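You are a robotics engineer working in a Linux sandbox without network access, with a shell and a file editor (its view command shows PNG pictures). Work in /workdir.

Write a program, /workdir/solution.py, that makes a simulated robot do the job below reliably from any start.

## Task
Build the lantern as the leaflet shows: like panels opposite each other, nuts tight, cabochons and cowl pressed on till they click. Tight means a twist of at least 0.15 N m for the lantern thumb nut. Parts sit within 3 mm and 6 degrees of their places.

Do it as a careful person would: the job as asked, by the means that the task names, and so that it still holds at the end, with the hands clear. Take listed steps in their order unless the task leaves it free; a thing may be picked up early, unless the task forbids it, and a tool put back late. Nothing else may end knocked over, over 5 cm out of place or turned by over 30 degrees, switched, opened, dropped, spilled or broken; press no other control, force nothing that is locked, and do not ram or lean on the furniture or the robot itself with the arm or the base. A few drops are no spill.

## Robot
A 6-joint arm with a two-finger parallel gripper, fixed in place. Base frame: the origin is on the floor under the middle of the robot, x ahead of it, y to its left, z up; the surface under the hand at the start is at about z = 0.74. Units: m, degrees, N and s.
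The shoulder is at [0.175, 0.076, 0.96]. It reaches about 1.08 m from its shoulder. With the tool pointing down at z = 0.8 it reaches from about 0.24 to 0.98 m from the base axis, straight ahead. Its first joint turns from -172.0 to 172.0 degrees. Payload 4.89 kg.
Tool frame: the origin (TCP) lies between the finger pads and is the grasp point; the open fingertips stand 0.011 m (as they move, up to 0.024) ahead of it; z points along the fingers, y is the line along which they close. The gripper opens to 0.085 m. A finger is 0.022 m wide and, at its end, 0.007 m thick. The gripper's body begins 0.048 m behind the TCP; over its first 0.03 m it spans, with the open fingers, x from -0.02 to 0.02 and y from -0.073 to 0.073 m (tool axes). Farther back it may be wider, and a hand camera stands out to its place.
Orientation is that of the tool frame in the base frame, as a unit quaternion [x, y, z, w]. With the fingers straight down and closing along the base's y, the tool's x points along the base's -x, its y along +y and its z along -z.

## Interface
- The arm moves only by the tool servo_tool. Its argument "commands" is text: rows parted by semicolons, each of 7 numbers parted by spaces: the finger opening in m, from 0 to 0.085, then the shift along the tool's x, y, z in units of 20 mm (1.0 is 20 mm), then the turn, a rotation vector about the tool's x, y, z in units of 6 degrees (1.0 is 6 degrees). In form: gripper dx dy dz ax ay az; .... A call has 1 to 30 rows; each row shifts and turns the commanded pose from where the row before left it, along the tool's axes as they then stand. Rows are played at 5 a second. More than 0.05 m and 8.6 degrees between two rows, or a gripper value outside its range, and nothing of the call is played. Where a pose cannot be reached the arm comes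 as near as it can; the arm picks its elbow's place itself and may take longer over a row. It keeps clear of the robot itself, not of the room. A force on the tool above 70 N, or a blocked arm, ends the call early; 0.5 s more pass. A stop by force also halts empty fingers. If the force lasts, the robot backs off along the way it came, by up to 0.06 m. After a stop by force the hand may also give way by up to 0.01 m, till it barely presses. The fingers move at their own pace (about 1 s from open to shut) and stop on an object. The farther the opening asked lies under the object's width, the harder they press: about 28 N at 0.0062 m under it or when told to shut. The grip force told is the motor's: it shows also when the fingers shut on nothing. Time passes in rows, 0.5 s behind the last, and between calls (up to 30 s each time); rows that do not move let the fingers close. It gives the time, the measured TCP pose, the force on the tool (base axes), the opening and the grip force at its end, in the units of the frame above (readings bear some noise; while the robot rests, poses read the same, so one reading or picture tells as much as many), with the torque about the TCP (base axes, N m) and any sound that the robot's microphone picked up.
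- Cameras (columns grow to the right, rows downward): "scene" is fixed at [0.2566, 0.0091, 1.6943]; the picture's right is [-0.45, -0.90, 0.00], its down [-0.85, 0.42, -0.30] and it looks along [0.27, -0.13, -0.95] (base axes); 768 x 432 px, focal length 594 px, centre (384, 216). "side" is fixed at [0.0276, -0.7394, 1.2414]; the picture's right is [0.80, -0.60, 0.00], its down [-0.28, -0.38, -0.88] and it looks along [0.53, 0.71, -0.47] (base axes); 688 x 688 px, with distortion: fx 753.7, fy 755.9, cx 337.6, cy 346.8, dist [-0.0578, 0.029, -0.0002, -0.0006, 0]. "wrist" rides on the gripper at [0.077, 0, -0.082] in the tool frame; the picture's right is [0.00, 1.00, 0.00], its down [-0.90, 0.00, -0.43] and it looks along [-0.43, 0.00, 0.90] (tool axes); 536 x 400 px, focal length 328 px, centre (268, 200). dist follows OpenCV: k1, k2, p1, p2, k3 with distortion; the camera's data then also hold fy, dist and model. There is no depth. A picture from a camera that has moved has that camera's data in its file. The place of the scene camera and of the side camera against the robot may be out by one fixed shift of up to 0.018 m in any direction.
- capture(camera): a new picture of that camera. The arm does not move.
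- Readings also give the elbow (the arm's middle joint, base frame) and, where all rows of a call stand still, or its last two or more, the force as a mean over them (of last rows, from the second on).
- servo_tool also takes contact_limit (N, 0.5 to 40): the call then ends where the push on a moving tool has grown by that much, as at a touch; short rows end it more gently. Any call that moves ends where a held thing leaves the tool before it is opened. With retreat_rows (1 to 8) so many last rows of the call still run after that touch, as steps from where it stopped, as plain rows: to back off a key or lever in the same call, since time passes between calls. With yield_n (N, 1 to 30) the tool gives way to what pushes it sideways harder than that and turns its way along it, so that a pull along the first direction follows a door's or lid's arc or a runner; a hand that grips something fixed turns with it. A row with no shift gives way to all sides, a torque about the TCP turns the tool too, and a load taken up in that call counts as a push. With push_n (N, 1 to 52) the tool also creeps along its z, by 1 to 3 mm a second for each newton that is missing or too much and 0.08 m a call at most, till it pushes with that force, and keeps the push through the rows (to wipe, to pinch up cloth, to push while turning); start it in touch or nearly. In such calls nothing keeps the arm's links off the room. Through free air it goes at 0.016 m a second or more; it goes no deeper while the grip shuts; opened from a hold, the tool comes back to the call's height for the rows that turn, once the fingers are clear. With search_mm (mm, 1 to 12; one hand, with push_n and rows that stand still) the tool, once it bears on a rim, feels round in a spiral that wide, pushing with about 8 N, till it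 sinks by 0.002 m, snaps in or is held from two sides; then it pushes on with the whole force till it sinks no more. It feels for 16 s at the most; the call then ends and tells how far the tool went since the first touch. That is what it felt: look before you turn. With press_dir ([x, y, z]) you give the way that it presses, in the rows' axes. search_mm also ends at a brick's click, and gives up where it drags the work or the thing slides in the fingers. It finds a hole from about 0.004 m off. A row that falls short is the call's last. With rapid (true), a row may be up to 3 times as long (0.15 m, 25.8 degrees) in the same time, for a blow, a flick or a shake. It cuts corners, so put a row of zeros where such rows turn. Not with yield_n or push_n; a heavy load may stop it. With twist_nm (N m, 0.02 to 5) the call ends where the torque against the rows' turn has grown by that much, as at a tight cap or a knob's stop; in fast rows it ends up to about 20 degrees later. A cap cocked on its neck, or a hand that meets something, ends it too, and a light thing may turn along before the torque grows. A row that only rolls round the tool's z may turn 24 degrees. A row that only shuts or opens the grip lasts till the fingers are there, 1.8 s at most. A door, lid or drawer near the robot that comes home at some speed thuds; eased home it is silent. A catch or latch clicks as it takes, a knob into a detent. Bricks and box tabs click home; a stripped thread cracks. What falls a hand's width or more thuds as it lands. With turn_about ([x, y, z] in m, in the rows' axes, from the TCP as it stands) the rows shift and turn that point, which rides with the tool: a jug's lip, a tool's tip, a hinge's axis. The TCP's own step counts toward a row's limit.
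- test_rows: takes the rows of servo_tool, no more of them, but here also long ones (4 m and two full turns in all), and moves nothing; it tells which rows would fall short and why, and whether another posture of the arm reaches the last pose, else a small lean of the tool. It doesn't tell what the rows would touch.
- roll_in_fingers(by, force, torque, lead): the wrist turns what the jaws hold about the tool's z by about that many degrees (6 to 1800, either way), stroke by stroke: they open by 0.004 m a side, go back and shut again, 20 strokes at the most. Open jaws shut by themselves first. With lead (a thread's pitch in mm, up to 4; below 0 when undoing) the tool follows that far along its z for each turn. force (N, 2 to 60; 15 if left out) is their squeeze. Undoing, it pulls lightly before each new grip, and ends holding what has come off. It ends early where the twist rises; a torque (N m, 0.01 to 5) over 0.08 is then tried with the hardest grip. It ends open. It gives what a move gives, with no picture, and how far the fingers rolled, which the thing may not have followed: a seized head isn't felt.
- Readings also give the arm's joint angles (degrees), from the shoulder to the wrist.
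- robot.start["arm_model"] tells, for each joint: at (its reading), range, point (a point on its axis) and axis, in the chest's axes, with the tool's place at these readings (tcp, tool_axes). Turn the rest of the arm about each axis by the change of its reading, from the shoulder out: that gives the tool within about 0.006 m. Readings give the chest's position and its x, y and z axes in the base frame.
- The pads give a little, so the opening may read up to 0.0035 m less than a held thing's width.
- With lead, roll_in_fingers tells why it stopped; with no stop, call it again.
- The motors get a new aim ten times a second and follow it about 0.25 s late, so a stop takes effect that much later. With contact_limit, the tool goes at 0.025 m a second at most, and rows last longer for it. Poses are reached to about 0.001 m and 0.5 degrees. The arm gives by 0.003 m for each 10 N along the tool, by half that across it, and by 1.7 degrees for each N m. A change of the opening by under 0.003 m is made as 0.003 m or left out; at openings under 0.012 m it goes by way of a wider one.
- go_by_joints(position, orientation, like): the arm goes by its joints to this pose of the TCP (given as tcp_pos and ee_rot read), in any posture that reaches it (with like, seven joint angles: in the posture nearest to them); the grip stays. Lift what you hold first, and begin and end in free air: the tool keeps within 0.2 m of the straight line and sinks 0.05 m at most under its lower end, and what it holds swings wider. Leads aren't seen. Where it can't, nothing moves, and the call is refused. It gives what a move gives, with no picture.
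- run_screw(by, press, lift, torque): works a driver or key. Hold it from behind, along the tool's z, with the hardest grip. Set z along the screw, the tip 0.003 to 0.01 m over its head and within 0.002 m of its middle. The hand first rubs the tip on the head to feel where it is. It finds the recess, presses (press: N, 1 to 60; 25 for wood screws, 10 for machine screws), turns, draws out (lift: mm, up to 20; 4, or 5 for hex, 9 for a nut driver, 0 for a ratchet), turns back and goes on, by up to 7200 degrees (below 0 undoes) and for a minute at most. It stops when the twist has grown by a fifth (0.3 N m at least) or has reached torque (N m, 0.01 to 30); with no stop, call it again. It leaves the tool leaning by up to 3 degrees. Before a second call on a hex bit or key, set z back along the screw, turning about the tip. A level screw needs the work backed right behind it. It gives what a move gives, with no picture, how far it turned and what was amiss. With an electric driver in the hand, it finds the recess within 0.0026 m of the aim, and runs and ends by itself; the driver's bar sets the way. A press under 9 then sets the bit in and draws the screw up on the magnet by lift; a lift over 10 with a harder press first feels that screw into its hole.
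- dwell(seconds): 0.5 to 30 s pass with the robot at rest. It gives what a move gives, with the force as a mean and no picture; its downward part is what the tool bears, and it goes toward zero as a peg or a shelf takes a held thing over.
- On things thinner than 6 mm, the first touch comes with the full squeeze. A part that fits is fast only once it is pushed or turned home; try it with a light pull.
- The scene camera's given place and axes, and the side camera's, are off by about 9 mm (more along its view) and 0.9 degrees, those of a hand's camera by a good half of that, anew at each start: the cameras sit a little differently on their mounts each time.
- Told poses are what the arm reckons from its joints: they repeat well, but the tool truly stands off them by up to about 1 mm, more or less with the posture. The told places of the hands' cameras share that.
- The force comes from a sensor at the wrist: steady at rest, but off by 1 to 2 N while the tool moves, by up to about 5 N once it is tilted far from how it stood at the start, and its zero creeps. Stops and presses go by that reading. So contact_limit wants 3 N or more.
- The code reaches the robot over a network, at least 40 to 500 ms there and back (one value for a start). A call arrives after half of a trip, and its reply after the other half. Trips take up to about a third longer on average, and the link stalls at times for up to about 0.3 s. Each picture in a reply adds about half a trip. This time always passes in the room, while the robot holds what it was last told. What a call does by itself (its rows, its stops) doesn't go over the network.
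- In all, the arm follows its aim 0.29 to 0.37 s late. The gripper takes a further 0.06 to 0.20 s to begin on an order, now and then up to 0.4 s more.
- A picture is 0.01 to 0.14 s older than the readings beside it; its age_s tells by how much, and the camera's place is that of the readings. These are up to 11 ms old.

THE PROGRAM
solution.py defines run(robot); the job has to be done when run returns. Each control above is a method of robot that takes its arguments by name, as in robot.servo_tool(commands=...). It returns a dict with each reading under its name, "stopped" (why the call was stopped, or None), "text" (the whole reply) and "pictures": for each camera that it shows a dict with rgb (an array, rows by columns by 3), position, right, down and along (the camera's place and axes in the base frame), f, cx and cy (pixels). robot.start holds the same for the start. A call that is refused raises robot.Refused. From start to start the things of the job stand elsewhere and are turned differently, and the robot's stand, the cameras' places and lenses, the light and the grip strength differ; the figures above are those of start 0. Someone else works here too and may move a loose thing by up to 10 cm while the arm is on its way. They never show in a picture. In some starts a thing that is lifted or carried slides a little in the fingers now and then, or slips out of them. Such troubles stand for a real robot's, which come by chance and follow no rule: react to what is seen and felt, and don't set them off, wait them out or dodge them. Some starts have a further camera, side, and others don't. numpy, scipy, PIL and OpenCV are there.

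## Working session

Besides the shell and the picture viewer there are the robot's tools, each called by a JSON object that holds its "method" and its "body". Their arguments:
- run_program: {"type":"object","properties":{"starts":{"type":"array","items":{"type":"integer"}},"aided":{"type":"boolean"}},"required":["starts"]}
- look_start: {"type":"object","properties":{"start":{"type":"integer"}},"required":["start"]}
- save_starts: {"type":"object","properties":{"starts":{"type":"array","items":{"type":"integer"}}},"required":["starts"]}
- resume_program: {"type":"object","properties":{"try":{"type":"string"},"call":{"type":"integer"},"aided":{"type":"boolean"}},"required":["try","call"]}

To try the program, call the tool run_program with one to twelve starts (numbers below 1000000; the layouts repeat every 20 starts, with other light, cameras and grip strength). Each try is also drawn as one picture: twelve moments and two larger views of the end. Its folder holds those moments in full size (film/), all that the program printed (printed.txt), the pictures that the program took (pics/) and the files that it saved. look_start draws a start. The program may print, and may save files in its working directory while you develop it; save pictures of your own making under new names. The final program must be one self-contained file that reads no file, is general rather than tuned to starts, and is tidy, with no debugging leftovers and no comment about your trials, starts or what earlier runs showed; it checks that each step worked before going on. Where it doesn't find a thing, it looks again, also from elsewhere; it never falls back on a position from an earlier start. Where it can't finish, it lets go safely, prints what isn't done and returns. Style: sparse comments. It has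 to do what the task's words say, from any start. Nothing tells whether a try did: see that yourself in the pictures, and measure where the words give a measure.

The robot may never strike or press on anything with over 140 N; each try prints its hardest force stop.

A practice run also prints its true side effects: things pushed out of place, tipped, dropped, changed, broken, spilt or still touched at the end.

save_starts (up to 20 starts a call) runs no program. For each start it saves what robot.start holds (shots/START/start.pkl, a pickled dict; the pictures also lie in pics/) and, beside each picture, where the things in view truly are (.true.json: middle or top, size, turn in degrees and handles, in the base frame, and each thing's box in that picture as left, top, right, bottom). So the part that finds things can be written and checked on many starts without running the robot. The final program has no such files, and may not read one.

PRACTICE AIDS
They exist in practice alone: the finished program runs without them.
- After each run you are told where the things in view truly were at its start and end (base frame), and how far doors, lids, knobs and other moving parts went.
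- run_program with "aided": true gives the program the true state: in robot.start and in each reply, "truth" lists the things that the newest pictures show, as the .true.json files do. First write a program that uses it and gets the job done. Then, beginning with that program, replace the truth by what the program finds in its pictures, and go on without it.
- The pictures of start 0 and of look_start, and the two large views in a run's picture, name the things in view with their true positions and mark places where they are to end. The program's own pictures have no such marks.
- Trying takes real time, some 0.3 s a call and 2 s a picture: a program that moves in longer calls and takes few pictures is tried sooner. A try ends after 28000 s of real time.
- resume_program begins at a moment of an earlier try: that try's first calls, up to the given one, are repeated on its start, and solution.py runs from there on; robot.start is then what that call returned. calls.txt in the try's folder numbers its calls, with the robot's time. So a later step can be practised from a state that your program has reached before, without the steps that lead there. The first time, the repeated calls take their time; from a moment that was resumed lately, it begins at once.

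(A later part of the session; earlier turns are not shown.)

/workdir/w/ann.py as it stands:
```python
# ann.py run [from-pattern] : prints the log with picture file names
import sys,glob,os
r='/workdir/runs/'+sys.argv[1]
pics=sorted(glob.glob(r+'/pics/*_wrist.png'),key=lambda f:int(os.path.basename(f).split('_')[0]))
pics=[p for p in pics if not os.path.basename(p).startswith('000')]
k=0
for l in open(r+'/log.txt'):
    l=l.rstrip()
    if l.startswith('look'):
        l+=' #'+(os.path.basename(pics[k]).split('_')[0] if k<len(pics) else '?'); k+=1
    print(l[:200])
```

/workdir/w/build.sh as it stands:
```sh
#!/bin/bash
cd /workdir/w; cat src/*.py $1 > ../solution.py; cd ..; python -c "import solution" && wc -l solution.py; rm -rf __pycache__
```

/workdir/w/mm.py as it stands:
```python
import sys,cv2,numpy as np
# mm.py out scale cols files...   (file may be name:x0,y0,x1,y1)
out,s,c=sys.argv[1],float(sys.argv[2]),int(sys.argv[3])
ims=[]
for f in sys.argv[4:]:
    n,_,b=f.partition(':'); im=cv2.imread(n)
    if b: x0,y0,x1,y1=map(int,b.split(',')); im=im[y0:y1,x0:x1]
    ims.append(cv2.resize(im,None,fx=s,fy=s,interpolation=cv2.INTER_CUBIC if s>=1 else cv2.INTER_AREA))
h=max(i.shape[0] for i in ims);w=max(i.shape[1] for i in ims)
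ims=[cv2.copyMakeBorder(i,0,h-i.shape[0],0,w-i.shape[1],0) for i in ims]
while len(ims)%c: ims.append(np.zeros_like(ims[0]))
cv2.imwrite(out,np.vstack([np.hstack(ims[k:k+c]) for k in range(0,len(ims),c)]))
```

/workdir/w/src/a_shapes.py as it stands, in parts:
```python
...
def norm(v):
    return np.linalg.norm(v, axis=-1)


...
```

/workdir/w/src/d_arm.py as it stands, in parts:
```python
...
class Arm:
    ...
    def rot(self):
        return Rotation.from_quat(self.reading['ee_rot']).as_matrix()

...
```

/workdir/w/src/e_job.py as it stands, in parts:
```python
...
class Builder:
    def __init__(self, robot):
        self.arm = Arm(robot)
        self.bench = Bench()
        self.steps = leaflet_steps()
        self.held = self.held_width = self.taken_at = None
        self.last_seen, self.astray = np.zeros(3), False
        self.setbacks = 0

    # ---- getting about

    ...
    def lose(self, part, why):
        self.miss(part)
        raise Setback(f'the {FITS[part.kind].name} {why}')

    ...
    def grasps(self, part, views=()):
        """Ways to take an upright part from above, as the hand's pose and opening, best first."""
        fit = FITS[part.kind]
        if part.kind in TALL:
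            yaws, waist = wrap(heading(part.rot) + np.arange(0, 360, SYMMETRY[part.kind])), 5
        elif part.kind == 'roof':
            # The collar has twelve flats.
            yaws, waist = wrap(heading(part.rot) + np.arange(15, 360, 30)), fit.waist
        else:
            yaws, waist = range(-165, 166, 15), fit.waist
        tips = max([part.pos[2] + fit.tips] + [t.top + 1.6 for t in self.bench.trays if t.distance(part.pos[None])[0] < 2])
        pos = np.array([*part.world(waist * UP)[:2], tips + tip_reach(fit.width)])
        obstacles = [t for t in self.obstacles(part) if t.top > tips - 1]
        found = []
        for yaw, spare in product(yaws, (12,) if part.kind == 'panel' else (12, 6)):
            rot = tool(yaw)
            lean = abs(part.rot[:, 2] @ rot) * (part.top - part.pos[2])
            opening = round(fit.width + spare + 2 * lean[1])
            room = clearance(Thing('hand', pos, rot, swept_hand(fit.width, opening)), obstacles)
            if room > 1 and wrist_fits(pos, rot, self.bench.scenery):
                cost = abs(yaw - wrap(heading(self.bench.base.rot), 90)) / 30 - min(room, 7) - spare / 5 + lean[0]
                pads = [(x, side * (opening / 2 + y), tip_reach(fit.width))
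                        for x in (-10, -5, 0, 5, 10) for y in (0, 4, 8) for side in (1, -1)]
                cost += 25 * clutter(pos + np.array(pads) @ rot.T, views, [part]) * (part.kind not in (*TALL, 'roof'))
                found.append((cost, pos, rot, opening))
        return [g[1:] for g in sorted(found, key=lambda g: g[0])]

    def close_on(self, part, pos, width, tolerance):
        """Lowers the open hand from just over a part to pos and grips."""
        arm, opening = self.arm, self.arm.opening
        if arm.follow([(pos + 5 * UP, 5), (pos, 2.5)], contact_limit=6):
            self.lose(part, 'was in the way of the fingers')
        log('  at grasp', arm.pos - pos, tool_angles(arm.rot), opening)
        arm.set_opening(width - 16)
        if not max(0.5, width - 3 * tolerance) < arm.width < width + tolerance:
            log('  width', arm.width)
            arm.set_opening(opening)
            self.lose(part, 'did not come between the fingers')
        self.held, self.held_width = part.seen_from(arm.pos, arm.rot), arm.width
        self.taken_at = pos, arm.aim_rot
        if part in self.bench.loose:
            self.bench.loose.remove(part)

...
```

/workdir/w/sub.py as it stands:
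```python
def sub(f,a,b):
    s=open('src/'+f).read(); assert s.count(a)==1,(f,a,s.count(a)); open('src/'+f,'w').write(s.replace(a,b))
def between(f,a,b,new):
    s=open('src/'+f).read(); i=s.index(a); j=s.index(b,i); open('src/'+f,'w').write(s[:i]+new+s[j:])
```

```bash
cd /workdir/w; python - <<'E'
from sub import *
sub('e_job.py','''        self.setbacks = 0

    # ---- getting about''','''        self.setbacks, self.snags = 0, []

    # ---- getting about''')
sub('e_job.py','''            self.lose(part, 'was in the way of the fingers')''','''            self.snags.append((pos, arm.aim_rot))
            self.lose(part, 'was in the way of the fingers')''')
sub('e_job.py','''                found.append((cost, pos, rot, opening))
''','''                cost += 12 * sum(norm(pos - at) < 10 and abs(rot[:, 1] @ axes[:, 1]) > 0.8 for at, axes in self.snags)
                found.append((cost, pos, rot, opening))
''')
E
for r in /workdir/runs/01[458]_*; do python ann.py $(basename $r) | awk -v r=$(basename $r) '/^==/{k=$2} /at grasp/{g=NR} /SETBACK.*(left the|held thing)/{print r,k,NR-g,$0} /SLID/{print r,k,NR-g,$0} /heard thud/{print r,k,"thud"}' | sed 's/; the commanded pose is now the measured one//' ; done; python ann.py 018_start28 | sed -n 173,210p
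```

```text
015_start23 light 4   SLID [-0.61 -0.05 31.54]
015_start24 cup 2 SETBACK stopped in row 5: the held thing left the tool 86.2
015_start24 roof 4   SLID [-0.08 -0.14 39.64]
015_start26 cup 2 SETBACK stopped in row 6: the held thing left the tool 84.9
015_start26 cabochon 2 SETBACK stopped in row 7: the held thing left the tool 1369.3
015_start36 cup 2 SETBACK stopped in row 4: the held thing left the tool 89.0
015_start36 post 4   SLID [ 0.    0.02 90.18]
015_start36 post 2 SETBACK stopped in row 5: the held thing left the tool 273.4
018_start27 roof 4   SLID [ 0.04  0.08 30.14]
018_start27 roof 14   SLID [ 0.06  0.06 26.77]
018_start27 roof 119   SLID [ 0.06  0.09 28.4 ]
018_start28 post 2 SETBACK stopped in row 8: the held thing left the tool 214.4 [ 726.  -120.7  967.6] 0.0
018_start28 post 4   SLID [-0.14  0.22 99.12]
018_start28 panel 2 SETBACK stopped in row 5: the held thing left the tool 450.6 [593.9  33.1 936.1] 0.0
018_start28 nut 2 SETBACK stopped in row 5: the held thing left the tool 1082.7 [ 623.4 -467.1  893.5] 8.8
018_start28 nut thud
018_start28 nut 3 SETBACK stopped in row 4: the held thing left the tool 1118.6 [ 634.7 -386.2  903.2] 8.8
018_start32 roof 2 SETBACK stopped in row 7: the held thing left the tool 448.2 [ 533.8 -286.4  904.3] 25.7
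018_start32 nut 2 SETBACK stopped in row 6: the held thing left the tool 704.8 [ 361.2 -263.3  900.8] 8.9
018_start33 cup thud
018_start33 cup 3 SETBACK stopped in row 7: the held thing left the tool 85.1 [ 591.1 -594.4  901.6] 28.5
018_start33 cup 2 SETBACK stopped in row 10: the held thing left the tool 118.8 [ 626.2 -268.3  901.5] 28.1
018_start33 post thud
018_start33 post 3 SETBACK stopped in row 6: the held thing left the tool 427.2 [ 637.1 -225.7  966.9] 0.0
018_start33 post 9   SLID [ 0.   -0.05 77.27]
== panel 429.8
look 17.2 #242
look 17.2 #245
  confirm panel [594.37  32.97 744.37] [1.18 0.45 0.18] 2.4 -6.4 0.69
  at grasp [ 0.54 -0.16 -0.46] [-96.49   0.08] 20
  held [-0.26  0.   80.83] 1.2 27.5
SETBACK stopped in row 5: the held thing left the tool; the commanded pose is now the measured one 450.6 [593.9  33.1 936.1] 0.0
look 84.8 #255
look 84.8 #257
look 84.8 #260
  found panel [581.19 -80.05 744.44] 2 0.45 99
  found panel [591.52  28.86 744.4 ] 3 0.33 99
look 84.8 #263
look 84.8 #265
look 84.8 #267
look 84.8 #269
look 84.8 #271
look 84.8 #273
look 84.8 #275
  found panel [594.51  32.9  744.34] 5 0.66 71
look 26.0 #278
look 26.0 #280
  confirm panel [594.99  33.09 744.52] [0.48 0.2  0.18] 5.2 -6.2 0.61
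  at grasp [-0.34  0.5   0.19] [-96.08   0.01] 28
  held [-1.09  0.   81.48] 1.2 26.7
look 1.2 #288
  lantern [ 703.92 -262.12  754.34] 61.11 [-0.05  0.28] 0.15 0.71
  over [ -0.32   0.29 107.97] [-28.89   0.  ]
  lowered 0.3 [0.34 0.14] [ 0.3  0.6 -0.1] stopped in row 6: the force on the tool changed by
look 59.6 #297
  lantern [ 704.04 -262.35  754.34] 60.94 [ 0.12 -0.23] -0.16 0.69
  in place 2.5 0.15 0.13
look 85.2 #299
look 85.2 #301
look 85.2 #303
  lantern [ 703.93 -262.12  754.34] 60.95 [-0.1   0.23] 0.01 0.65
  in place -0.5 0.56 0.56
== panel 540.6
```

```bash
cd /workdir/w; ./build.sh; python -m py_compile /workdir/solution.py && wc -l /workdir/solution.py
```

```text
1563 solution.py
1563 /workdir/solution.py
```

{"method": "run_program", "body": {"starts": [27,28,31,41,42,43,44,45,46,47,48,49]}}

```text
start 27: the program ran to its end; ended at 1483 s after 443 calls; force stops 0; side effects: none; picture: runs/019_start27/film.png
truly, at the start (base frame, m): lantern base middle [0.667, -0.206, 0.796], turned -176.0 degrees; grooved post middle [0.737, 0.087, 0.788], turned -99.0 degrees; grooved post middle [0.728, 0.034, 0.788], turned -99.0 degrees; grooved post middle [0.719, -0.02, 0.788], turned -99.0 degrees; grooved post middle [0.71, -0.073, 0.788], turned -99.0 degrees; brass lantern panel middle [0.585, 0.088, 0.785], turned -99.0 degrees; brass lantern panel middle [0.635, -0.036, 0.785], turned -99.0 degrees; copper lantern panel middle [0.566, -0.025, 0.785], turned -99.0 degrees; copper lantern panel middle [0.654, 0.076, 0.785], turned -99.0 degrees; candle cup middle [0.692, -0.538, 0.754], turned -90.0 degrees; tea light middle [0.774, -0.569, 0.762], turned -35.0 degrees; lantern roof middle [0.738, -0.392, 0.765], turned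 109.0 degrees; lantern thumb nut middle [0.628, -0.364, 0.761], turned -90.0 degrees; resin cabochon middle [0.562, -0.415, 0.762], turned -90.0 degrees; lantern thumb nut middle [0.633, -0.406, 0.761], turned 46.0 degrees; resin cabochon middle [0.562, -0.462, 0.762], turned -90.0 degrees
truly, at the end (base frame, m): lantern base middle [0.667, -0.206, 0.796], turned -176.0 degrees; grooved post middle [0.715, -0.247, 0.794], turned -85.0 degrees; grooved post middle [0.625, -0.253, 0.794], turned -86.0 degrees; grooved post middle [0.619, -0.164, 0.794], turned -86.0 degrees; grooved post middle [0.709, -0.158, 0.794], turned -86.0 degrees; brass lantern panel middle [0.621, -0.208, 0.795], turned -86.0 degrees; brass lantern panel middle [0.711, -0.202, 0.795], turned -86.0 degrees; copper lantern panel middle [0.664, -0.16, 0.795], turned -177.0 degrees; copper lantern panel middle [0.671, -0.251, 0.795], turned -176.0 degrees; candle cup middle [0.667, -0.206, 0.776], turned -86.0 degrees; tea light middle [0.668, -0.205, 0.786], turned -30.0 degrees; lantern roof middle [0.667, -0.206, 0.849], turned 93.0 degrees; lantern thumb nut middle [0.709, -0.158, 0.847], turned -108.0 degrees; resin cabochon middle [0.711, -0.204, 0.848], turned -86.0 degrees; lantern thumb nut middle [0.619, -0.164, 0.847], turned -163.0 degrees; resin cabochon middle [0.623, -0.209, 0.848], turned -86.0 degrees
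The lantern is built.

start 28: the program ran to its end; ended at 890 s after 351 calls; force stops 0; side effects: none; picture: runs/019_start28/film.png
truly, at the start (base frame, m): lantern base middle [0.704, -0.262, 0.796], turned -119.0 degrees; grooved post middle [0.745, 0.04, 0.788], turned -96.0 degrees; grooved post middle [0.739, -0.014, 0.788], turned -96.0 degrees; grooved post middle [0.733, -0.068, 0.788], turned -96.0 degrees; grooved post middle [0.727, -0.121, 0.788], turned -96.0 degrees; brass lantern panel middle [0.593, 0.032, 0.785], turned -96.0 degrees; brass lantern panel middle [0.65, -0.089, 0.785], turned -96.0 degrees; copper lantern panel middle [0.58, -0.081, 0.785], turned -96.0 degrees; copper lantern panel middle [0.663, 0.025, 0.785], turned -96.0 degrees; candle cup middle [0.69, -0.586, 0.754], turned -89.0 degrees; tea light middle [0.768, -0.585, 0.762], turned -89.0 degrees; lantern roof middle [0.735, -0.46, 0.765], turned -89.0 degrees; lantern thumb nut middle [0.624, -0.413, 0.761], turned -89.0 degrees; resin cabochon middle [0.583, -0.484, 0.762], turned -11.0 degrees; lantern thumb nut middle [0.625, -0.467, 0.761], turned -89.0 degrees; resin cabochon middle [0.572, -0.526, 0.762], turned 71.0 degrees
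truly, at the end (base frame, m): lantern base middle [0.704, -0.262, 0.796], turned -119.0 degrees; grooved post middle [0.765, -0.245, 0.794], turned -118.0 degrees; grooved post middle [0.722, -0.324, 0.794], turned -119.0 degrees; grooved post middle [0.643, -0.28, 0.794], turned -119.0 degrees; grooved post middle [0.686, -0.201, 0.794], turned -119.0 degrees; brass lantern panel middle [0.683, -0.302, 0.795], turned -29.0 degrees; brass lantern panel middle [0.726, -0.223, 0.795], turned -29.0 degrees; copper lantern panel middle [0.547, 0.153, 0.741], turned -180.0 degrees; copper lantern panel middle [0.665, -0.241, 0.795], turned -119.0 degrees; candle cup middle [0.704, -0.262, 0.776], turned -88.0 degrees; tea light middle [0.705, -0.262, 0.786], turned -107.0 degrees; lantern roof middle [0.735, -0.46, 0.765], turned -89.0 degrees; lantern thumb nut middle [0.624, -0.413, 0.761], turned -89.0 degrees; resin cabochon middle [0.583, -0.484, 0.762], turned -11.0 degrees; lantern thumb nut middle [0.625, -0.467, 0.761], turned -89.0 degrees; resin cabochon middle [0.572, -0.526, 0.762], turned 71.0 degrees
Setback: stopped in row 7: the held thing left the tool; the commanded pose is now the measured one
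Setback: there is no room to take the panel
Setback: there is no room to take the panel
Setback: there is no room to take the panel
Setback: there is no room to take the panel
Setback: there is no room to take the panel
Setback: there is no room to take the panel
Setback: there is no room to take the panel
Setback: there is no room to take the panel
Setback: there is no room to take the panel
Stopped: the panel could not be fitted
Not fitted: panel, roof, thumb nut, thumb nut, thumb nut, thumb nut, cabochon, cabochon, cabochon, cabochon, cowl

start 31: the program ran to its end; ended at 1523 s after 442 calls; force stops 0; side effects: none; picture: runs/019_start31/film.png
truly, at the start (base frame, m): lantern base middle [0.538, -0.128, 0.796], turned -109.0 degrees; grooved post middle [0.556, 0.196, 0.788], turned -90.0 degrees; grooved post middle [0.556, 0.142, 0.788], turned -90.0 degrees; grooved post middle [0.556, 0.088, 0.788], turned -90.0 degrees; grooved post middle [0.556, 0.034, 0.788], turned -90.0 degrees; brass lantern panel middle [0.406, 0.172, 0.785], turned -90.0 degrees; brass lantern panel middle [0.476, 0.058, 0.785], turned -90.0 degrees; copper lantern panel middle [0.406, 0.058, 0.785], turned -90.0 degrees; copper lantern panel middle [0.476, 0.172, 0.785], turned -90.0 degrees; candle cup middle [0.495, -0.44, 0.754], turned -94.0 degrees; tea light middle [0.573, -0.445, 0.762], turned -94.0 degrees; lantern roof middle [0.54, -0.296, 0.765], turned -85.0 degrees; lantern thumb nut middle [0.443, -0.262, 0.761], turned -94.0 degrees; resin cabochon middle [0.4, -0.302, 0.762], turned -18.0 degrees; lantern thumb nut middle [0.439, -0.316, 0.761], turned -94.0 degrees; resin cabochon middle [0.37, -0.355, 0.762], turned -94.0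 degrees
truly, at the end (base frame, m): lantern base middle [0.538, -0.128, 0.796], turned -109.0 degrees; grooved post middle [0.595, -0.1, 0.794], turned -109.0 degrees; grooved post middle [0.566, -0.185, 0.794], turned -109.0 degrees; grooved post middle [0.481, -0.156, 0.794], turned -109.0 degrees; grooved post middle [0.51, -0.071, 0.794], turned -108.0 degrees; brass lantern panel middle [0.524, -0.17, 0.795], turned -19.0 degrees; brass lantern panel middle [0.553, -0.085, 0.795], turned -19.0 degrees; copper lantern panel middle [0.496, -0.114, 0.795], turned -108.0 degrees; copper lantern panel middle [0.581, -0.143, 0.795], turned -108.0 degrees; candle cup middle [0.538, -0.128, 0.776], turned -96.0 degrees; tea light middle [0.538, -0.128, 0.786], turned -97.0 degrees; lantern roof middle [0.538, -0.128, 0.849], turned -109.0 degrees; lantern thumb nut middle [0.51, -0.071, 0.847], turned -107.0 degrees; resin cabochon middle [0.497, -0.114, 0.848], turned -22.0 degrees; lantern thumb nut middle [0.566, -0.185, 0.847], turned -105.0 degrees; resin cabochon middle [0.524, -0.17, 0.848], turned -7.0 degrees
The lantern is built.

start 41: the program ran to its end; ended at 1539 s after 434 calls; force stops 0; side effects: none; picture: runs/019_start41/film.png
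truly, at the start (base frame, m): lantern base middle [0.586, -0.227, 0.796], turned 65.0 degrees; grooved post middle [0.659, 0.095, 0.788], turned -95.0 degrees; grooved post middle [0.655, 0.041, 0.788], turned -95.0 degrees; grooved post middle [0.65, -0.013, 0.788], turned -95.0 degrees; grooved post middle [0.645, -0.067, 0.788], turned -95.0 degrees; brass lantern panel middle [0.508, 0.084, 0.785], turned -95.0 degrees; brass lantern panel middle [0.568, -0.036, 0.785], turned -95.0 degrees; copper lantern panel middle [0.498, -0.029, 0.785], turned -95.0 degrees; copper lantern panel middle [0.578, 0.078, 0.785], turned -95.0 degrees; candle cup middle [0.598, -0.534, 0.754], turned -88.0 degrees; tea light middle [0.676, -0.531, 0.762], turned -88.0 degrees; lantern roof middle [0.64, -0.406, 0.765], turned -88.0 degrees; lantern thumb nut middle [0.528, -0.362, 0.761], turned -88.0 degrees; resin cabochon middle [0.499, -0.457, 0.762], turned -176.0 degrees; lantern thumb nut middle [0.53, -0.416, 0.761], turned -88.0 degrees; resin cabochon middle [0.471, -0.403, 0.762], turned -29.0 degrees
truly, at the end (base frame, m): lantern base middle [0.586, -0.227, 0.796], turned 65.0 degrees; grooved post middle [0.646, -0.205, 0.794], turned -115.0 degrees; grooved post middle [0.608, -0.286, 0.794], turned -115.0 degrees; grooved post middle [0.527, -0.248, 0.794], turned -115.0 degrees; grooved post middle [0.565, -0.167, 0.794], turned -115.0 degrees; brass lantern panel middle [0.568, -0.268, 0.795], turned -25.0 degrees; brass lantern panel middle [0.606, -0.186, 0.795], turned -25.0 degrees; copper lantern panel middle [0.546, -0.208, 0.795], turned -115.0 degrees; copper lantern panel middle [0.627, -0.246, 0.795], turned -115.0 degrees; candle cup middle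 [0.587, -0.227, 0.776], turned -83.0 degrees; tea light middle [0.586, -0.227, 0.786], turned -83.0 degrees; lantern roof middle [0.587, -0.227, 0.849], turned -115.0 degrees; lantern thumb nut middle [0.565, -0.167, 0.847], turned -103.0 degrees; resin cabochon middle [0.547, -0.208, 0.848], turned -171.0 degrees; lantern thumb nut middle [0.608, -0.287, 0.847], turned -120.0 degrees; resin cabochon middle [0.606, -0.187, 0.848], turned 66.0 degrees
The lantern is built.

start 42: the program ran to its end; ended at 1655 s after 478 calls; force stops 0; side effects: none; picture: runs/019_start42/film.png
truly, at the start (base frame, m): lantern base middle [0.548, -0.101, 0.796], turned 177.0 degrees; grooved post middle [0.606, 0.196, 0.788], turned -90.0 degrees; grooved post middle [0.606, 0.142, 0.788], turned -90.0 degrees; grooved post middle [0.606, 0.088, 0.788], turned -90.0 degrees; grooved post middle [0.606, 0.034, 0.788], turned -90.0 degrees; brass lantern panel middle [0.456, 0.172, 0.785], turned -90.0 degrees; brass lantern panel middle [0.526, 0.058, 0.785], turned -90.0 degrees; copper lantern panel middle [0.456, 0.058, 0.785], turned -90.0 degrees; copper lantern panel middle [0.526, 0.172, 0.785], turned -90.0 degrees; candle cup middle [0.542, -0.438, 0.754], turned -90.0 degrees; tea light middle [0.612, -0.464, 0.762], turned -25.0 degrees; lantern roof middle [0.588, -0.312, 0.765], turned -90.0 degrees; lantern thumb nut middle [0.473, -0.206, 0.747], turned 40.0 degrees; resin cabochon middle [0.412, -0.315, 0.762], turned -90.0 degrees; lantern thumb nut middle [0.478, -0.318, 0.761], turned -90.0 degrees; resin cabochon middle [0.412, -0.362, 0.762], turned -90.0 degrees
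truly, at the end (base frame, m): lantern base middle [0.548, -0.101, 0.796], turned 177.0 degrees; grooved post middle [0.595, -0.059, 0.794], turned -93.0 degrees; grooved post middle [0.591, -0.149, 0.794], turned -93.0 degrees; grooved post middle [0.501, -0.144, 0.794], turned -94.0 degrees; grooved post middle [0.505, -0.054, 0.794], turned -92.0 degrees; brass lantern panel middle [0.546, -0.146, 0.795], turned -3.0 degrees; brass lantern panel middle [0.551, -0.056, 0.795], turned -3.0 degrees; copper lantern panel middle [0.504, -0.099, 0.795], turned -93.0 degrees; copper lantern panel middle [0.593, -0.104, 0.795], turned -93.0 degrees; candle cup middle [0.548, -0.101, 0.776], turned -97.0 degrees; tea light middle [0.547, -0.102, 0.786], turned -31.0 degrees; lantern roof middle [0.548, -0.102, 0.849], turned -93.0 degrees; lantern thumb nut middle [0.595, -0.058, 0.847], turned -147.0 degrees; resin cabochon middle [0.551, -0.058, 0.848], turned -3.0 degrees; lantern thumb nut middle [0.59, -0.148, 0.847], turned -118.0 degrees; resin cabochon middle [0.504, -0.099, 0.848], turned -93.0 degrees
The lantern is built.

start 43: the program ran to its end; ended at 1447 s after 428 calls; force stops 0; side effects: none; picture: runs/019_start43/film.png
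truly, at the start (base frame, m): lantern base middle [0.624, -0.242, 0.796], turned 88.0 degrees; grooved post middle [0.714, 0.08, 0.788], turned -95.0 degrees; grooved post middle [0.709, 0.026, 0.788], turned -95.0 degrees; grooved post middle [0.704, -0.028, 0.788], turned -95.0 degrees; grooved post middle [0.699, -0.082, 0.788], turned -95.0 degrees; brass lantern panel middle [0.562, 0.07, 0.785], turned -95.0 degrees; brass lantern panel middle [0.622, -0.05, 0.785], turned -95.0 degrees; copper lantern panel middle [0.552, -0.044, 0.785], turned -95.0 degrees; copper lantern panel middle [0.632, 0.063, 0.785], turned -95.0 degrees; candle cup middle [0.638, -0.554, 0.754], turned -91.0 degrees; tea light middle [0.716, -0.555, 0.762], turned -91.0 degrees; lantern roof middle [0.686, -0.429, 0.765], turned -91.0 degrees; lantern thumb nut middle [0.587, -0.368, 0.761], turned 33.0 degrees; resin cabochon middle [0.505, -0.461, 0.762], turned -9.0 degrees; lantern thumb nut middle [0.6, -0.443, 0.761], turned -178.0 degrees; resin cabochon middle [0.558, -0.447, 0.762], turned -126.0 degrees
truly, at the end (base frame, m): lantern base middle [0.625, -0.242, 0.796], turned 88.0 degrees; grooved post middle [0.671, -0.198, 0.794], turned -92.0 degrees; grooved post middle [0.668, -0.289, 0.794], turned -92.0 degrees; grooved post middle [0.578, -0.286, 0.794], turned -93.0 degrees; grooved post middle [0.581, -0.196, 0.794], turned -92.0 degrees; brass lantern panel middle [0.623, -0.288, 0.795], turned 178.0 degrees; brass lantern panel middle [0.627, -0.197, 0.795], turned 178.0 degrees; copper lantern panel middle [0.58, -0.241, 0.795], turned -92.0 degrees; copper lantern panel middle [0.67, -0.243, 0.795], turned -92.0 degrees; candle cup middle [0.624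, -0.243, 0.776], turned -92.0 degrees; tea light middle [0.625, -0.242, 0.786], turned -93.0 degrees; lantern roof middle [0.625, -0.243, 0.849], turned -92.0 degrees; lantern thumb nut middle [0.581, -0.196, 0.847], turned -2.0 degrees; resin cabochon middle [0.581, -0.242, 0.848], turned -11.0 degrees; lantern thumb nut middle [0.578, -0.286, 0.847], turned 147.0 degrees; resin cabochon middle [0.626, -0.199, 0.848], turned -37.0 degrees
The lantern is built.

start 44: the program ran to its end; ended at 1481 s after 422 calls; force stops 0; side effects: none; picture: runs/019_start44/film.png
truly, at the start (base frame, m): lantern base middle [0.463, -0.089, 0.796], turned 25.0 degrees; grooved post middle [0.578, 0.237, 0.788], turned -91.0 degrees; grooved post middle [0.576, 0.183, 0.788], turned -91.0 degrees; grooved post middle [0.575, 0.129, 0.788], turned -91.0 degrees; grooved post middle [0.574, 0.075, 0.788], turned -91.0 degrees; brass lantern panel middle [0.427, 0.216, 0.785], turned -91.0 degrees; brass lantern panel middle [0.495, 0.1, 0.785], turned -91.0 degrees; copper lantern panel middle [0.425, 0.102, 0.785], turned -91.0 degrees; copper lantern panel middle [0.497, 0.214, 0.785], turned -91.0 degrees; candle cup middle [0.492, -0.388, 0.754], turned -90.0 degrees; tea light middle [0.571, -0.361, 0.762], turned 151.0 degrees; lantern roof middle [0.538, -0.262, 0.765], turned -90.0 degrees; lantern thumb nut middle [0.428, -0.214, 0.761], turned -90.0 degrees; resin cabochon middle [0.362, -0.265, 0.762], turned -90.0 degrees; lantern thumb nut middle [0.428, -0.268, 0.761], turned -90.0 degrees; resin cabochon middle [0.362, -0.312, 0.762], turned -90.0 degrees
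truly, at the end (base frame, m): lantern base middle [0.463, -0.089, 0.796], turned 25.0 degrees; grooved post middle [0.523, -0.11, 0.794], turned -65.0 degrees; grooved post middle [0.442, -0.148, 0.794], turned -65.0 degrees; grooved post middle [0.403, -0.067, 0.794], turned -65.0 degrees; grooved post middle [0.485, -0.029, 0.794], turned -65.0 degrees; brass lantern panel middle [0.423, -0.107, 0.795], turned -65.0 degrees; brass lantern panel middle [0.504, -0.069, 0.795], turned -65.0 degrees; copper lantern panel middle [0.444, -0.048, 0.795], turned -155.0 degrees; copper lantern panel middle [0.483, -0.129, 0.795], turned -155.0 degrees; candle cup middle [0.463, -0.088, 0.776], turned -95.0 degrees; tea light middle [0.463, -0.089, 0.786], turned 147.0 degrees; lantern roof middle [0.463, -0.089, 0.849], turned -65.0 degrees; lantern thumb nut middle [0.484, -0.029, 0.847], turned 31.0 degrees; resin cabochon middle [0.503, -0.07, 0.848], turned -95.0 degrees; lantern thumb nut middle [0.403, -0.067, 0.847], turned -141.0 degrees; resin cabochon middle [0.445, -0.049, 0.848], turned 174.0 degrees
The lantern is built.

start 45: the program ran to its end; ended at 1455 s after 454 calls; force stops 0; side effects: none; picture: runs/019_start45/film.png
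truly, at the start (base frame, m): lantern base middle [0.525, -0.104, 0.796], turned -74.0 degrees; grooved post middle [0.606, 0.196, 0.788], turned -90.0 degrees; grooved post middle [0.606, 0.142, 0.788], turned -90.0 degrees; grooved post middle [0.606, 0.088, 0.788], turned -90.0 degrees; grooved post middle [0.606, 0.034, 0.788], turned -90.0 degrees; brass lantern panel middle [0.456, 0.172, 0.785], turned -90.0 degrees; brass lantern panel middle [0.526, 0.058, 0.785], turned -90.0 degrees; copper lantern panel middle [0.456, 0.058, 0.785], turned -90.0 degrees; copper lantern panel middle [0.526, 0.172, 0.785], turned -90.0 degrees; candle cup middle [0.542, -0.438, 0.754], turned -90.0 degrees; tea light middle [0.62, -0.438, 0.762], turned -90.0 degrees; lantern roof middle [0.588, -0.312, 0.765], turned -90.0 degrees; lantern thumb nut middle [0.478, -0.264, 0.761], turned -90.0 degrees; resin cabochon middle [0.412, -0.315, 0.762], turned -90.0 degrees; lantern thumb nut middle [0.497, -0.362, 0.761], turned 1.0 degrees; resin cabochon middle [0.412, -0.362, 0.762], turned -90.0 degrees
truly, at the end (base frame, m): lantern base middle [0.525, -0.104, 0.796], turned -74.0 degrees; grooved post middle [0.581, -0.135, 0.794], turned -74.0 degrees; grooved post middle [0.494, -0.16, 0.794], turned -73.0 degrees; grooved post middle [0.468, -0.073, 0.794], turned -74.0 degrees; grooved post middle [0.555, -0.048, 0.794], turned -74.0 degrees; brass lantern panel middle [0.48, -0.116, 0.795], turned -74.0 degrees; brass lantern panel middle [0.567, -0.091, 0.795], turned -74.0 degrees; copper lantern panel middle [0.512, -0.06, 0.795], turned -163.0 degrees; copper lantern panel middle [0.538, -0.147, 0.795], turned -164.0 degrees; candle cup middle [0.524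, -0.104, 0.776], turned -89.0 degrees; tea light middle [0.524, -0.104, 0.786], turned -85.0 degrees; lantern roof middle [0.525, -0.104, 0.849], turned -74.0 degrees; lantern thumb nut middle [0.555, -0.048, 0.847], turned -121.0 degrees; resin cabochon middle [0.567, -0.091, 0.848], turned -86.0 degrees; lantern thumb nut middle [0.469, -0.073, 0.847], turned -25.0 degrees; resin cabochon middle [0.512, -0.062, 0.848], turned -176.0 degrees
Setback: stopped in row 5: the held thing left the tool; the commanded pose is now the measured one
The lantern is built.

start 46: the program ran to its end; ended at 614 s after 281 calls; force stops 0; side effects: none; picture: runs/019_start46/film.png
truly, at the start (base frame, m): lantern base middle [0.657, -0.122, 0.796], turned 119.0 degrees; grooved post middle [0.689, 0.183, 0.788], turned -94.0 degrees; grooved post middle [0.686, 0.129, 0.788], turned -94.0 degrees; grooved post middle [0.682, 0.075, 0.788], turned -94.0 degrees; grooved post middle [0.679, 0.021, 0.788], turned -94.0 degrees; brass lantern panel middle [0.538, 0.168, 0.785], turned -94.0 degrees; brass lantern panel middle [0.601, 0.05, 0.785], turned -94.0 degrees; copper lantern panel middle [0.531, 0.054, 0.785], turned -94.0 degrees; copper lantern panel middle [0.608, 0.164, 0.785], turned -94.0 degrees; candle cup middle [0.642, -0.438, 0.754], turned -90.0 degrees; tea light middle [0.72, -0.438, 0.762], turned -90.0 degrees; lantern roof middle [0.688, -0.312, 0.765], turned -90.0 degrees; lantern thumb nut middle [0.578, -0.264, 0.761], turned -90.0 degrees; resin cabochon middle [0.512, -0.315, 0.762], turned -90.0 degrees; lantern thumb nut middle [0.52, -0.466, 0.761], turned 175.0 degrees; resin cabochon middle [0.512, -0.362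, 0.762], turned -90.0 degrees
truly, at the end (base frame, m): lantern base middle [0.657, -0.122, 0.796], turned 119.0 degrees; grooved post middle [0.718, -0.139, 0.794], turned -61.0 degrees; grooved post middle [0.64, -0.183, 0.794], turned -61.0 degrees; grooved post middle [0.596, -0.104, 0.794], turned -59.0 degrees; grooved post middle [0.674, -0.06, 0.794], turned -61.0 degrees; brass lantern panel middle [0.617, -0.143, 0.795], turned -61.0 degrees; brass lantern panel middle [0.696, -0.099, 0.795], turned -61.0 degrees; copper lantern panel middle [0.634, -0.082, 0.795], turned -151.0 degrees; copper lantern panel middle [0.678, 0.073, 0.759], turned -106.0 degrees; candle cup middle [0.657, -0.121, 0.776], turned -90.0 degrees; tea light middle [0.657, -0.121, 0.786], turned -92.0 degrees; lantern roof middle [0.688, -0.312, 0.765], turned -90.0 degrees; lantern thumb nut middle [0.578, -0.264, 0.761], turned -90.0 degrees; resin cabochon middle [0.512, -0.315, 0.762], turned -90.0 degrees; lantern thumb nut middle [0.52, -0.466, 0.761], turned 175.0 degrees; resin cabochon middle [0.512, -0.362, 0.762], turned -90.0 degrees
Setback: stopped in row 5: the held thing left the tool; the commanded pose is now the measured one
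Setback: there is no room to take the panel
Setback: there is no room to take the panel
Setback: there is no room to take the panel
Setback: there is no room to take the panel
Setback: there is no room to take the panel
Setback: there is no room to take the panel
Setback: there is no room to take the panel
Setback: there is no room to take the panel
Stopped: the panel could not be fitted
Not fitted: panel, roof, thumb nut, thumb nut, thumb nut, thumb nut, cabochon, cabochon, cabochon, cabochon, cowl

start 47: the program ran to its end; ended at 1537 s after 451 calls; force stops 0; side effects: none; picture: runs/019_start47/film.png
truly, at the start (base frame, m): lantern base middle [0.667, -0.206, 0.796], turned -176.0 degrees; grooved post middle [0.737, 0.087, 0.788], turned -99.0 degrees; grooved post middle [0.728, 0.034, 0.788], turned -99.0 degrees; grooved post middle [0.719, -0.02, 0.788], turned -99.0 degrees; grooved post middle [0.71, -0.073, 0.788], turned -99.0 degrees; brass lantern panel middle [0.585, 0.088, 0.785], turned -99.0 degrees; brass lantern panel middle [0.635, -0.036, 0.785], turned -99.0 degrees; copper lantern panel middle [0.566, -0.025, 0.785], turned -99.0 degrees; copper lantern panel middle [0.654, 0.076, 0.785], turned -99.0 degrees; candle cup middle [0.692, -0.538, 0.754], turned -90.0 degrees; tea light middle [0.774, -0.569, 0.762], turned -35.0 degrees; lantern roof middle [0.738, -0.392, 0.765], turned 109.0 degrees; lantern thumb nut middle [0.628, -0.364, 0.761], turned -90.0 degrees; resin cabochon middle [0.562, -0.415, 0.762], turned -90.0 degrees; lantern thumb nut middle [0.633, -0.406, 0.761], turned 46.0 degrees; resin cabochon middle [0.562, -0.462, 0.762], turned -90.0 degrees
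truly, at the end (base frame, m): lantern base middle [0.667, -0.206, 0.796], turned -176.0 degrees; grooved post middle [0.715, -0.248, 0.794], turned -86.0 degrees; grooved post middle [0.626, -0.255, 0.794], turned -86.0 degrees; grooved post middle [0.619, -0.164, 0.794], turned -86.0 degrees; grooved post middle [0.708, -0.158, 0.794], turned -86.0 degrees; brass lantern panel middle [0.623, -0.21, 0.795], turned -85.0 degrees; brass lantern panel middle [0.712, -0.204, 0.795], turned -86.0 degrees; copper lantern panel middle [0.663, -0.161, 0.795], turned -176.0 degrees; copper lantern panel middle [0.671, -0.251, 0.795], turned -175.0 degrees; candle cup middle [0.667, -0.206, 0.776], turned -86.0 degrees; tea light middle [0.667, -0.206, 0.786], turned -30.0 degrees; lantern roof middle [0.668, -0.206, 0.849], turned 94.0 degrees; lantern thumb nut middle [0.708, -0.158, 0.847], turned -108.0 degrees; resin cabochon middle [0.712, -0.203, 0.848], turned -86.0 degrees; lantern thumb nut middle [0.619, -0.164, 0.847], turned 19.0 degrees; resin cabochon middle [0.624, -0.21, 0.848], turned -85.0 degrees
The lantern is built.

start 48: the program ran to its end; ended at 1468 s after 460 calls; force stops 0; side effects: none; picture: runs/019_start48/film.png
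truly, at the start (base frame, m): lantern base middle [0.704, -0.262, 0.796], turned -119.0 degrees; grooved post middle [0.745, 0.04, 0.788], turned -96.0 degrees; grooved post middle [0.739, -0.014, 0.788], turned -96.0 degrees; grooved post middle [0.733, -0.068, 0.788], turned -96.0 degrees; grooved post middle [0.727, -0.121, 0.788], turned -96.0 degrees; brass lantern panel middle [0.593, 0.032, 0.785], turned -96.0 degrees; brass lantern panel middle [0.65, -0.089, 0.785], turned -96.0 degrees; copper lantern panel middle [0.58, -0.081, 0.785], turned -96.0 degrees; copper lantern panel middle [0.663, 0.025, 0.785], turned -96.0 degrees; candle cup middle [0.69, -0.586, 0.754], turned -89.0 degrees; tea light middle [0.768, -0.585, 0.762], turned -89.0 degrees; lantern roof middle [0.735, -0.46, 0.765], turned -89.0 degrees; lantern thumb nut middle [0.624, -0.413, 0.761], turned -89.0 degrees; resin cabochon middle [0.583, -0.484, 0.762], turned -11.0 degrees; lantern thumb nut middle [0.625, -0.467, 0.761], turned -89.0 degrees; resin cabochon middle [0.572, -0.526, 0.762], turned 71.0 degrees
truly, at the end (base frame, m): lantern base middle [0.703, -0.262, 0.796], turned -119.0 degrees; grooved post middle [0.765, -0.245, 0.794], turned -119.0 degrees; grooved post middle [0.721, -0.323, 0.794], turned -120.0 degrees; grooved post middle [0.642, -0.28, 0.794], turned -118.0 degrees; grooved post middle [0.686, -0.201, 0.794], turned -119.0 degrees; brass lantern panel middle [0.682, -0.301, 0.795], turned -29.0 degrees; brass lantern panel middle [0.726, -0.223, 0.795], turned -29.0 degrees; copper lantern panel middle [0.664, -0.241, 0.795], turned -119.0 degrees; copper lantern panel middle [0.743, -0.284, 0.795], turned -119.0 degrees; candle cup middle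 [0.703, -0.262, 0.776], turned -88.0 degrees; tea light middle [0.704, -0.262, 0.786], turned -118.0 degrees; lantern roof middle [0.703, -0.262, 0.849], turned -119.0 degrees; lantern thumb nut middle [0.686, -0.201, 0.847], turned -129.0 degrees; resin cabochon middle [0.724, -0.224, 0.848], turned 77.0 degrees; lantern thumb nut middle [0.642, -0.28, 0.847], turned -127.0 degrees; resin cabochon middle [0.664, -0.241, 0.848], turned 72.0 degrees
The lantern is built.

start 49: the program ran to its end; ended at 1518 s after 474 calls; force stops 0; side effects: none; picture: runs/019_start49/film.png
truly, at the start (base frame, m): lantern base middle [0.543, -0.075, 0.796], turned -111.0 degrees; grooved post middle [0.579, 0.243, 0.788], turned -97.0 degrees; grooved post middle [0.572, 0.19, 0.788], turned -97.0 degrees; grooved post middle [0.565, 0.136, 0.788], turned -97.0 degrees; grooved post middle [0.559, 0.083, 0.788], turned -97.0 degrees; brass lantern panel middle [0.427, 0.238, 0.785], turned -97.0 degrees; brass lantern panel middle [0.483, 0.116, 0.785], turned -97.0 degrees; copper lantern panel middle [0.413, 0.125, 0.785], turned -97.0 degrees; copper lantern panel middle [0.496, 0.229, 0.785], turned -97.0 degrees; candle cup middle [0.542, -0.383, 0.754], turned -87.0 degrees; tea light middle [0.611, -0.364, 0.762], turned -32.0 degrees; lantern roof middle [0.583, -0.255, 0.765], turned -87.0 degrees; lantern thumb nut middle [0.472, -0.197, 0.761], turned -151.0 degrees; resin cabochon middle [0.441, -0.336, 0.762], turned 81.0 degrees; lantern thumb nut middle [0.473, -0.266, 0.761], turned -87.0 degrees; resin cabochon middle [0.409, -0.313, 0.762], turned -87.0 degrees
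truly, at the end (base frame, m): lantern base middle [0.543, -0.075, 0.796], turned -111.0 degrees; grooved post middle [0.601, -0.05, 0.794], turned -111.0 degrees; grooved post middle [0.57, -0.134, 0.794], turned -111.0 degrees; grooved post middle [0.485, -0.101, 0.794], turned -110.0 degrees; grooved post middle [0.517, -0.017, 0.794], turned -111.0 degrees; brass lantern panel middle [0.528, -0.117, 0.795], turned -21.0 degrees; brass lantern panel middle [0.56, -0.033, 0.795], turned -21.0 degrees; copper lantern panel middle [0.501, -0.06, 0.795], turned -111.0 degrees; copper lantern panel middle [0.586, -0.092, 0.795], turned -111.0 degrees; candle cup middle [0.544, -0.075, 0.776], turned -95.0 degrees; tea light middle [0.543, -0.075, 0.786], turned 9.0 degrees; lantern roof middle [0.544, -0.076, 0.849], turned -111.0 degrees; lantern thumb nut middle [0.517, -0.017, 0.847], turned -156.0 degrees; resin cabochon middle [0.503, -0.06, 0.848], turned 60.0 degrees; lantern thumb nut middle [0.485, -0.102, 0.847], turned -120.0 degrees; resin cabochon middle [0.559, -0.035, 0.848], turned 12.0 degrees
Setback: the tea light is not where it was
Setback: stopped in row 7: the held thing left the tool; the commanded pose is now the measured one
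Setback: stopped in row 5: the held thing left the tool; the commanded pose is now the measured one
The lantern is built.
```

```bash
cd /workdir/w; python ann.py 019_start28 | awk '/== panel/{n++} n>=3' | head -90 | cut -c1-150; echo; python ann.py 019_start46 | awk '/== panel/{n++} n>=4' | head -40| cut -c1-150
```

```text
== panel 454.5
look 19.6 #256
look 19.6 #258
  confirm panel [581.29 -79.99 744.93] [-0.07  0.92  0.36] 2.4 -6.4 0.65
  at grasp [-0.48 -0.5  -0.12] [-96.32  -0.01] 20
  held [ 0.23  0.   81.17] 1.2 27.2
SETBACK stopped in row 7: the held thing left the tool; the commanded pose is now the measured one 475.4 [580.9 -80.1 965.4] 0.0
look 85.2 #268
look 85.2 #270
look 85.2 #273
  found panel [578.19 -75.92 744.4 ] 1 0.46 True
  found panel [584.38 -85.58 754.67] 11 0.6 True
look 19.2 #275
look 19.2 #277
  confirm panel [663.48  25.17 744.72] [0.07 0.56 0.32] 2.7 -6.3 0.64
  at grasp [ 0.26  0.42 -0.01] [-96.16   0.08] 21
  held [-0.72  0.   81.28] 1.2 27.1
look 1.2 #286
  lantern [ 703.53 -262.21  754.45] 61.01 [-0.02 -0.17] -0.06 0.69
  over [ -0.12  -0.44 108.56] [-118.99    0.  ]
  lowered 0.4 [ 0.44 -0.02] [0.3 0.5 0.6] stopped in row 7: the force on the tool changed by
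look 59.6 #295
  lantern [ 703.72 -262.23  754.45] 61.13 [ 0.19 -0.02] 0.13 0.64
  in place -0.5 0.59 0.59
== panel 546.5
look 85.2 #297
look 85.2 #299
look 85.2 #301
  close look [578.68 -86.37 756.76] 11.61 0.53
  turning 12 82.95 0 -11 [ 0.  0. 10.] 7
  at grasp [ 0.02  0.23 -0.53] [83.11  0.01] 15
  set down [545.59 193.76 745.59] [ -0. -11.] [1.69 0.6  5.09] 1.2
look 85.2 #317
look 85.2 #319
look 85.2 #321
  found panel [545.8  111.55 741.98] 90 0.85 True
look 85.2 #324
look 85.2 #326
look 85.2 #328
  close look [545.92 111.51 742.41] 90.01 0.85
SETBACK there is no room to take the panel 652.5 [541.3 144.9 891.2] 85.2
look 85.2 #332
look 85.2 #334
look 85.2 #336
  close look [545.43 194.62 742.24] 89.48 0.86
SETBACK there is no room to take the panel 678.8 [543.5 162.4 891.8] 85.2
look 85.2 #341
look 85.2 #343
look 85.2 #345
  close look [545.46 194.83 741.94] 89.57 0.85
SETBACK there is no room to take the panel 706.2 [542.2 145.  891.4] 85.2
look 85.2 #349
look 85.2 #351
look 85.2 #354
  close look [545.85 111.63 742.54] 89.97 0.85
SETBACK there is no room to take the panel 733.7 [542.8 161.7 892.4] 85.2
look 85.2 #358
look 85.2 #360
look 85.2 #362
  close look [545.4  194.77 742.3 ] 89.58 0.85
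SETBACK there is no room to take the panel 760.3 [542.2 145.3 891.4] 85.2
look 85.2 #367
look 85.2 #369
look 85.2 #371
  close look [545.62 194.8  741.95] 89.54 0.85
SETBACK there is no room to take the panel 787.4 [542.8 161.8 892.3] 85.2
look 85.2 #375
look 85.2 #377
look 85.2 #379
  close look [545.41 194.65 742.24] 89.58 0.85
SETBACK there is no room to take the panel 814.4 [542.2 145.6 891.4] 85.2
look 85.2 #384
look 85.2 #386
look 85.2 #388
  close look [545.99 111.6  742.14] 89.74 0.85
SETBACK there is no room to take the panel 842.4 [542.6 162.  891.9] 85.2
look 85.2 #392
look 85.2 #394
look 85.2 #396
  close look [545.6  194.67 742.08] 89.56 0.85
SETBACK there is no room to take the panel 870.3 [542.3 144.9 890.9] 85.2

== panel 369.2
look 18.3 #233
look 18.3 #235
  confirm panel [609.39 163.74 744.52] [ 0.76 -0.03  0.05] 2.6 -3.6 0.65
  at grasp [0.44 0.86 0.19] [86.27  0.16] 21
  held [ 0.91  0.   81.48] 1.2 16.8
  heard thud
SETBACK stopped in row 5: the held thing left the tool; the commanded pose is now the measured one 386.9 [650.3 -19.8 963.4] 0.0
look 85.0 #247
look 85.0 #249
look 85.0 #251
  found panel [718.13  61.41 760.02] 90 0.86 True
look 85.0 #254
look 85.0 #256
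look 85.0 #258
  close look [638.09  84.66 758.97] 89.05 0.81
SETBACK there is no room to take the panel 421.0 [674.9  64.5 891.7] 85.0
look 85.0 #263
look 85.0 #265
look 85.0 #267
  close look [638.04  84.35 759.14] 89.24 0.82
SETBACK there is no room to take the panel 447.1 [675.   81.7 891.7] 85.0
look 85.0 #272
look 85.0 #274
look 85.0 #276
  close look [638.14  84.16 759.53] 89.41 0.82
SETBACK there is no room to take the panel 471.9 [674.3  65.  891.6] 85.0
look 85.0 #281
look 85.0 #283
look 85.0 #285
  close look [637.97  84.16 759.25] 89.23 0.82
SETBACK there is no room to take the panel 497.0 [675.4  81.2 891.9] 85.0
look 85.0 #290
look 85.0 #292
look 85.0 #294
  close look [638.04  84.31 758.93] 88.95 0.82
SETBACK there is no room to take the panel 522.1 [673.8  64.4 891.9] 85.0
look 85.0 #298
look 85.0 #301
look 85.0 #303
```

```bash
cd /workdir/w; R=/workdir/runs/019_start28/pics; S=/workdir/runs/019_start46/pics; python mm.py a.png 0.97 3 $R/297_wrist.png $R/301_wrist.png $R/326_wrist.png $S/247_wrist.png $S/256_wrist.png $S/258_wrist.png; ls /workdir/runs/019_start46/film; ls /workdir/start0/pics
```

```text
00_0s.png
01_29s.png
02_80s.png
03_102s.png
04_130s.png
05_166s.png
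06_211s.png
07_264s.png
08_326s.png
09_383s.png
10_488s.png
11_614s.png
000_scene.json
000_scene.png
000_side.json
000_side.png
000_wrist.json
000_wrist.png
```

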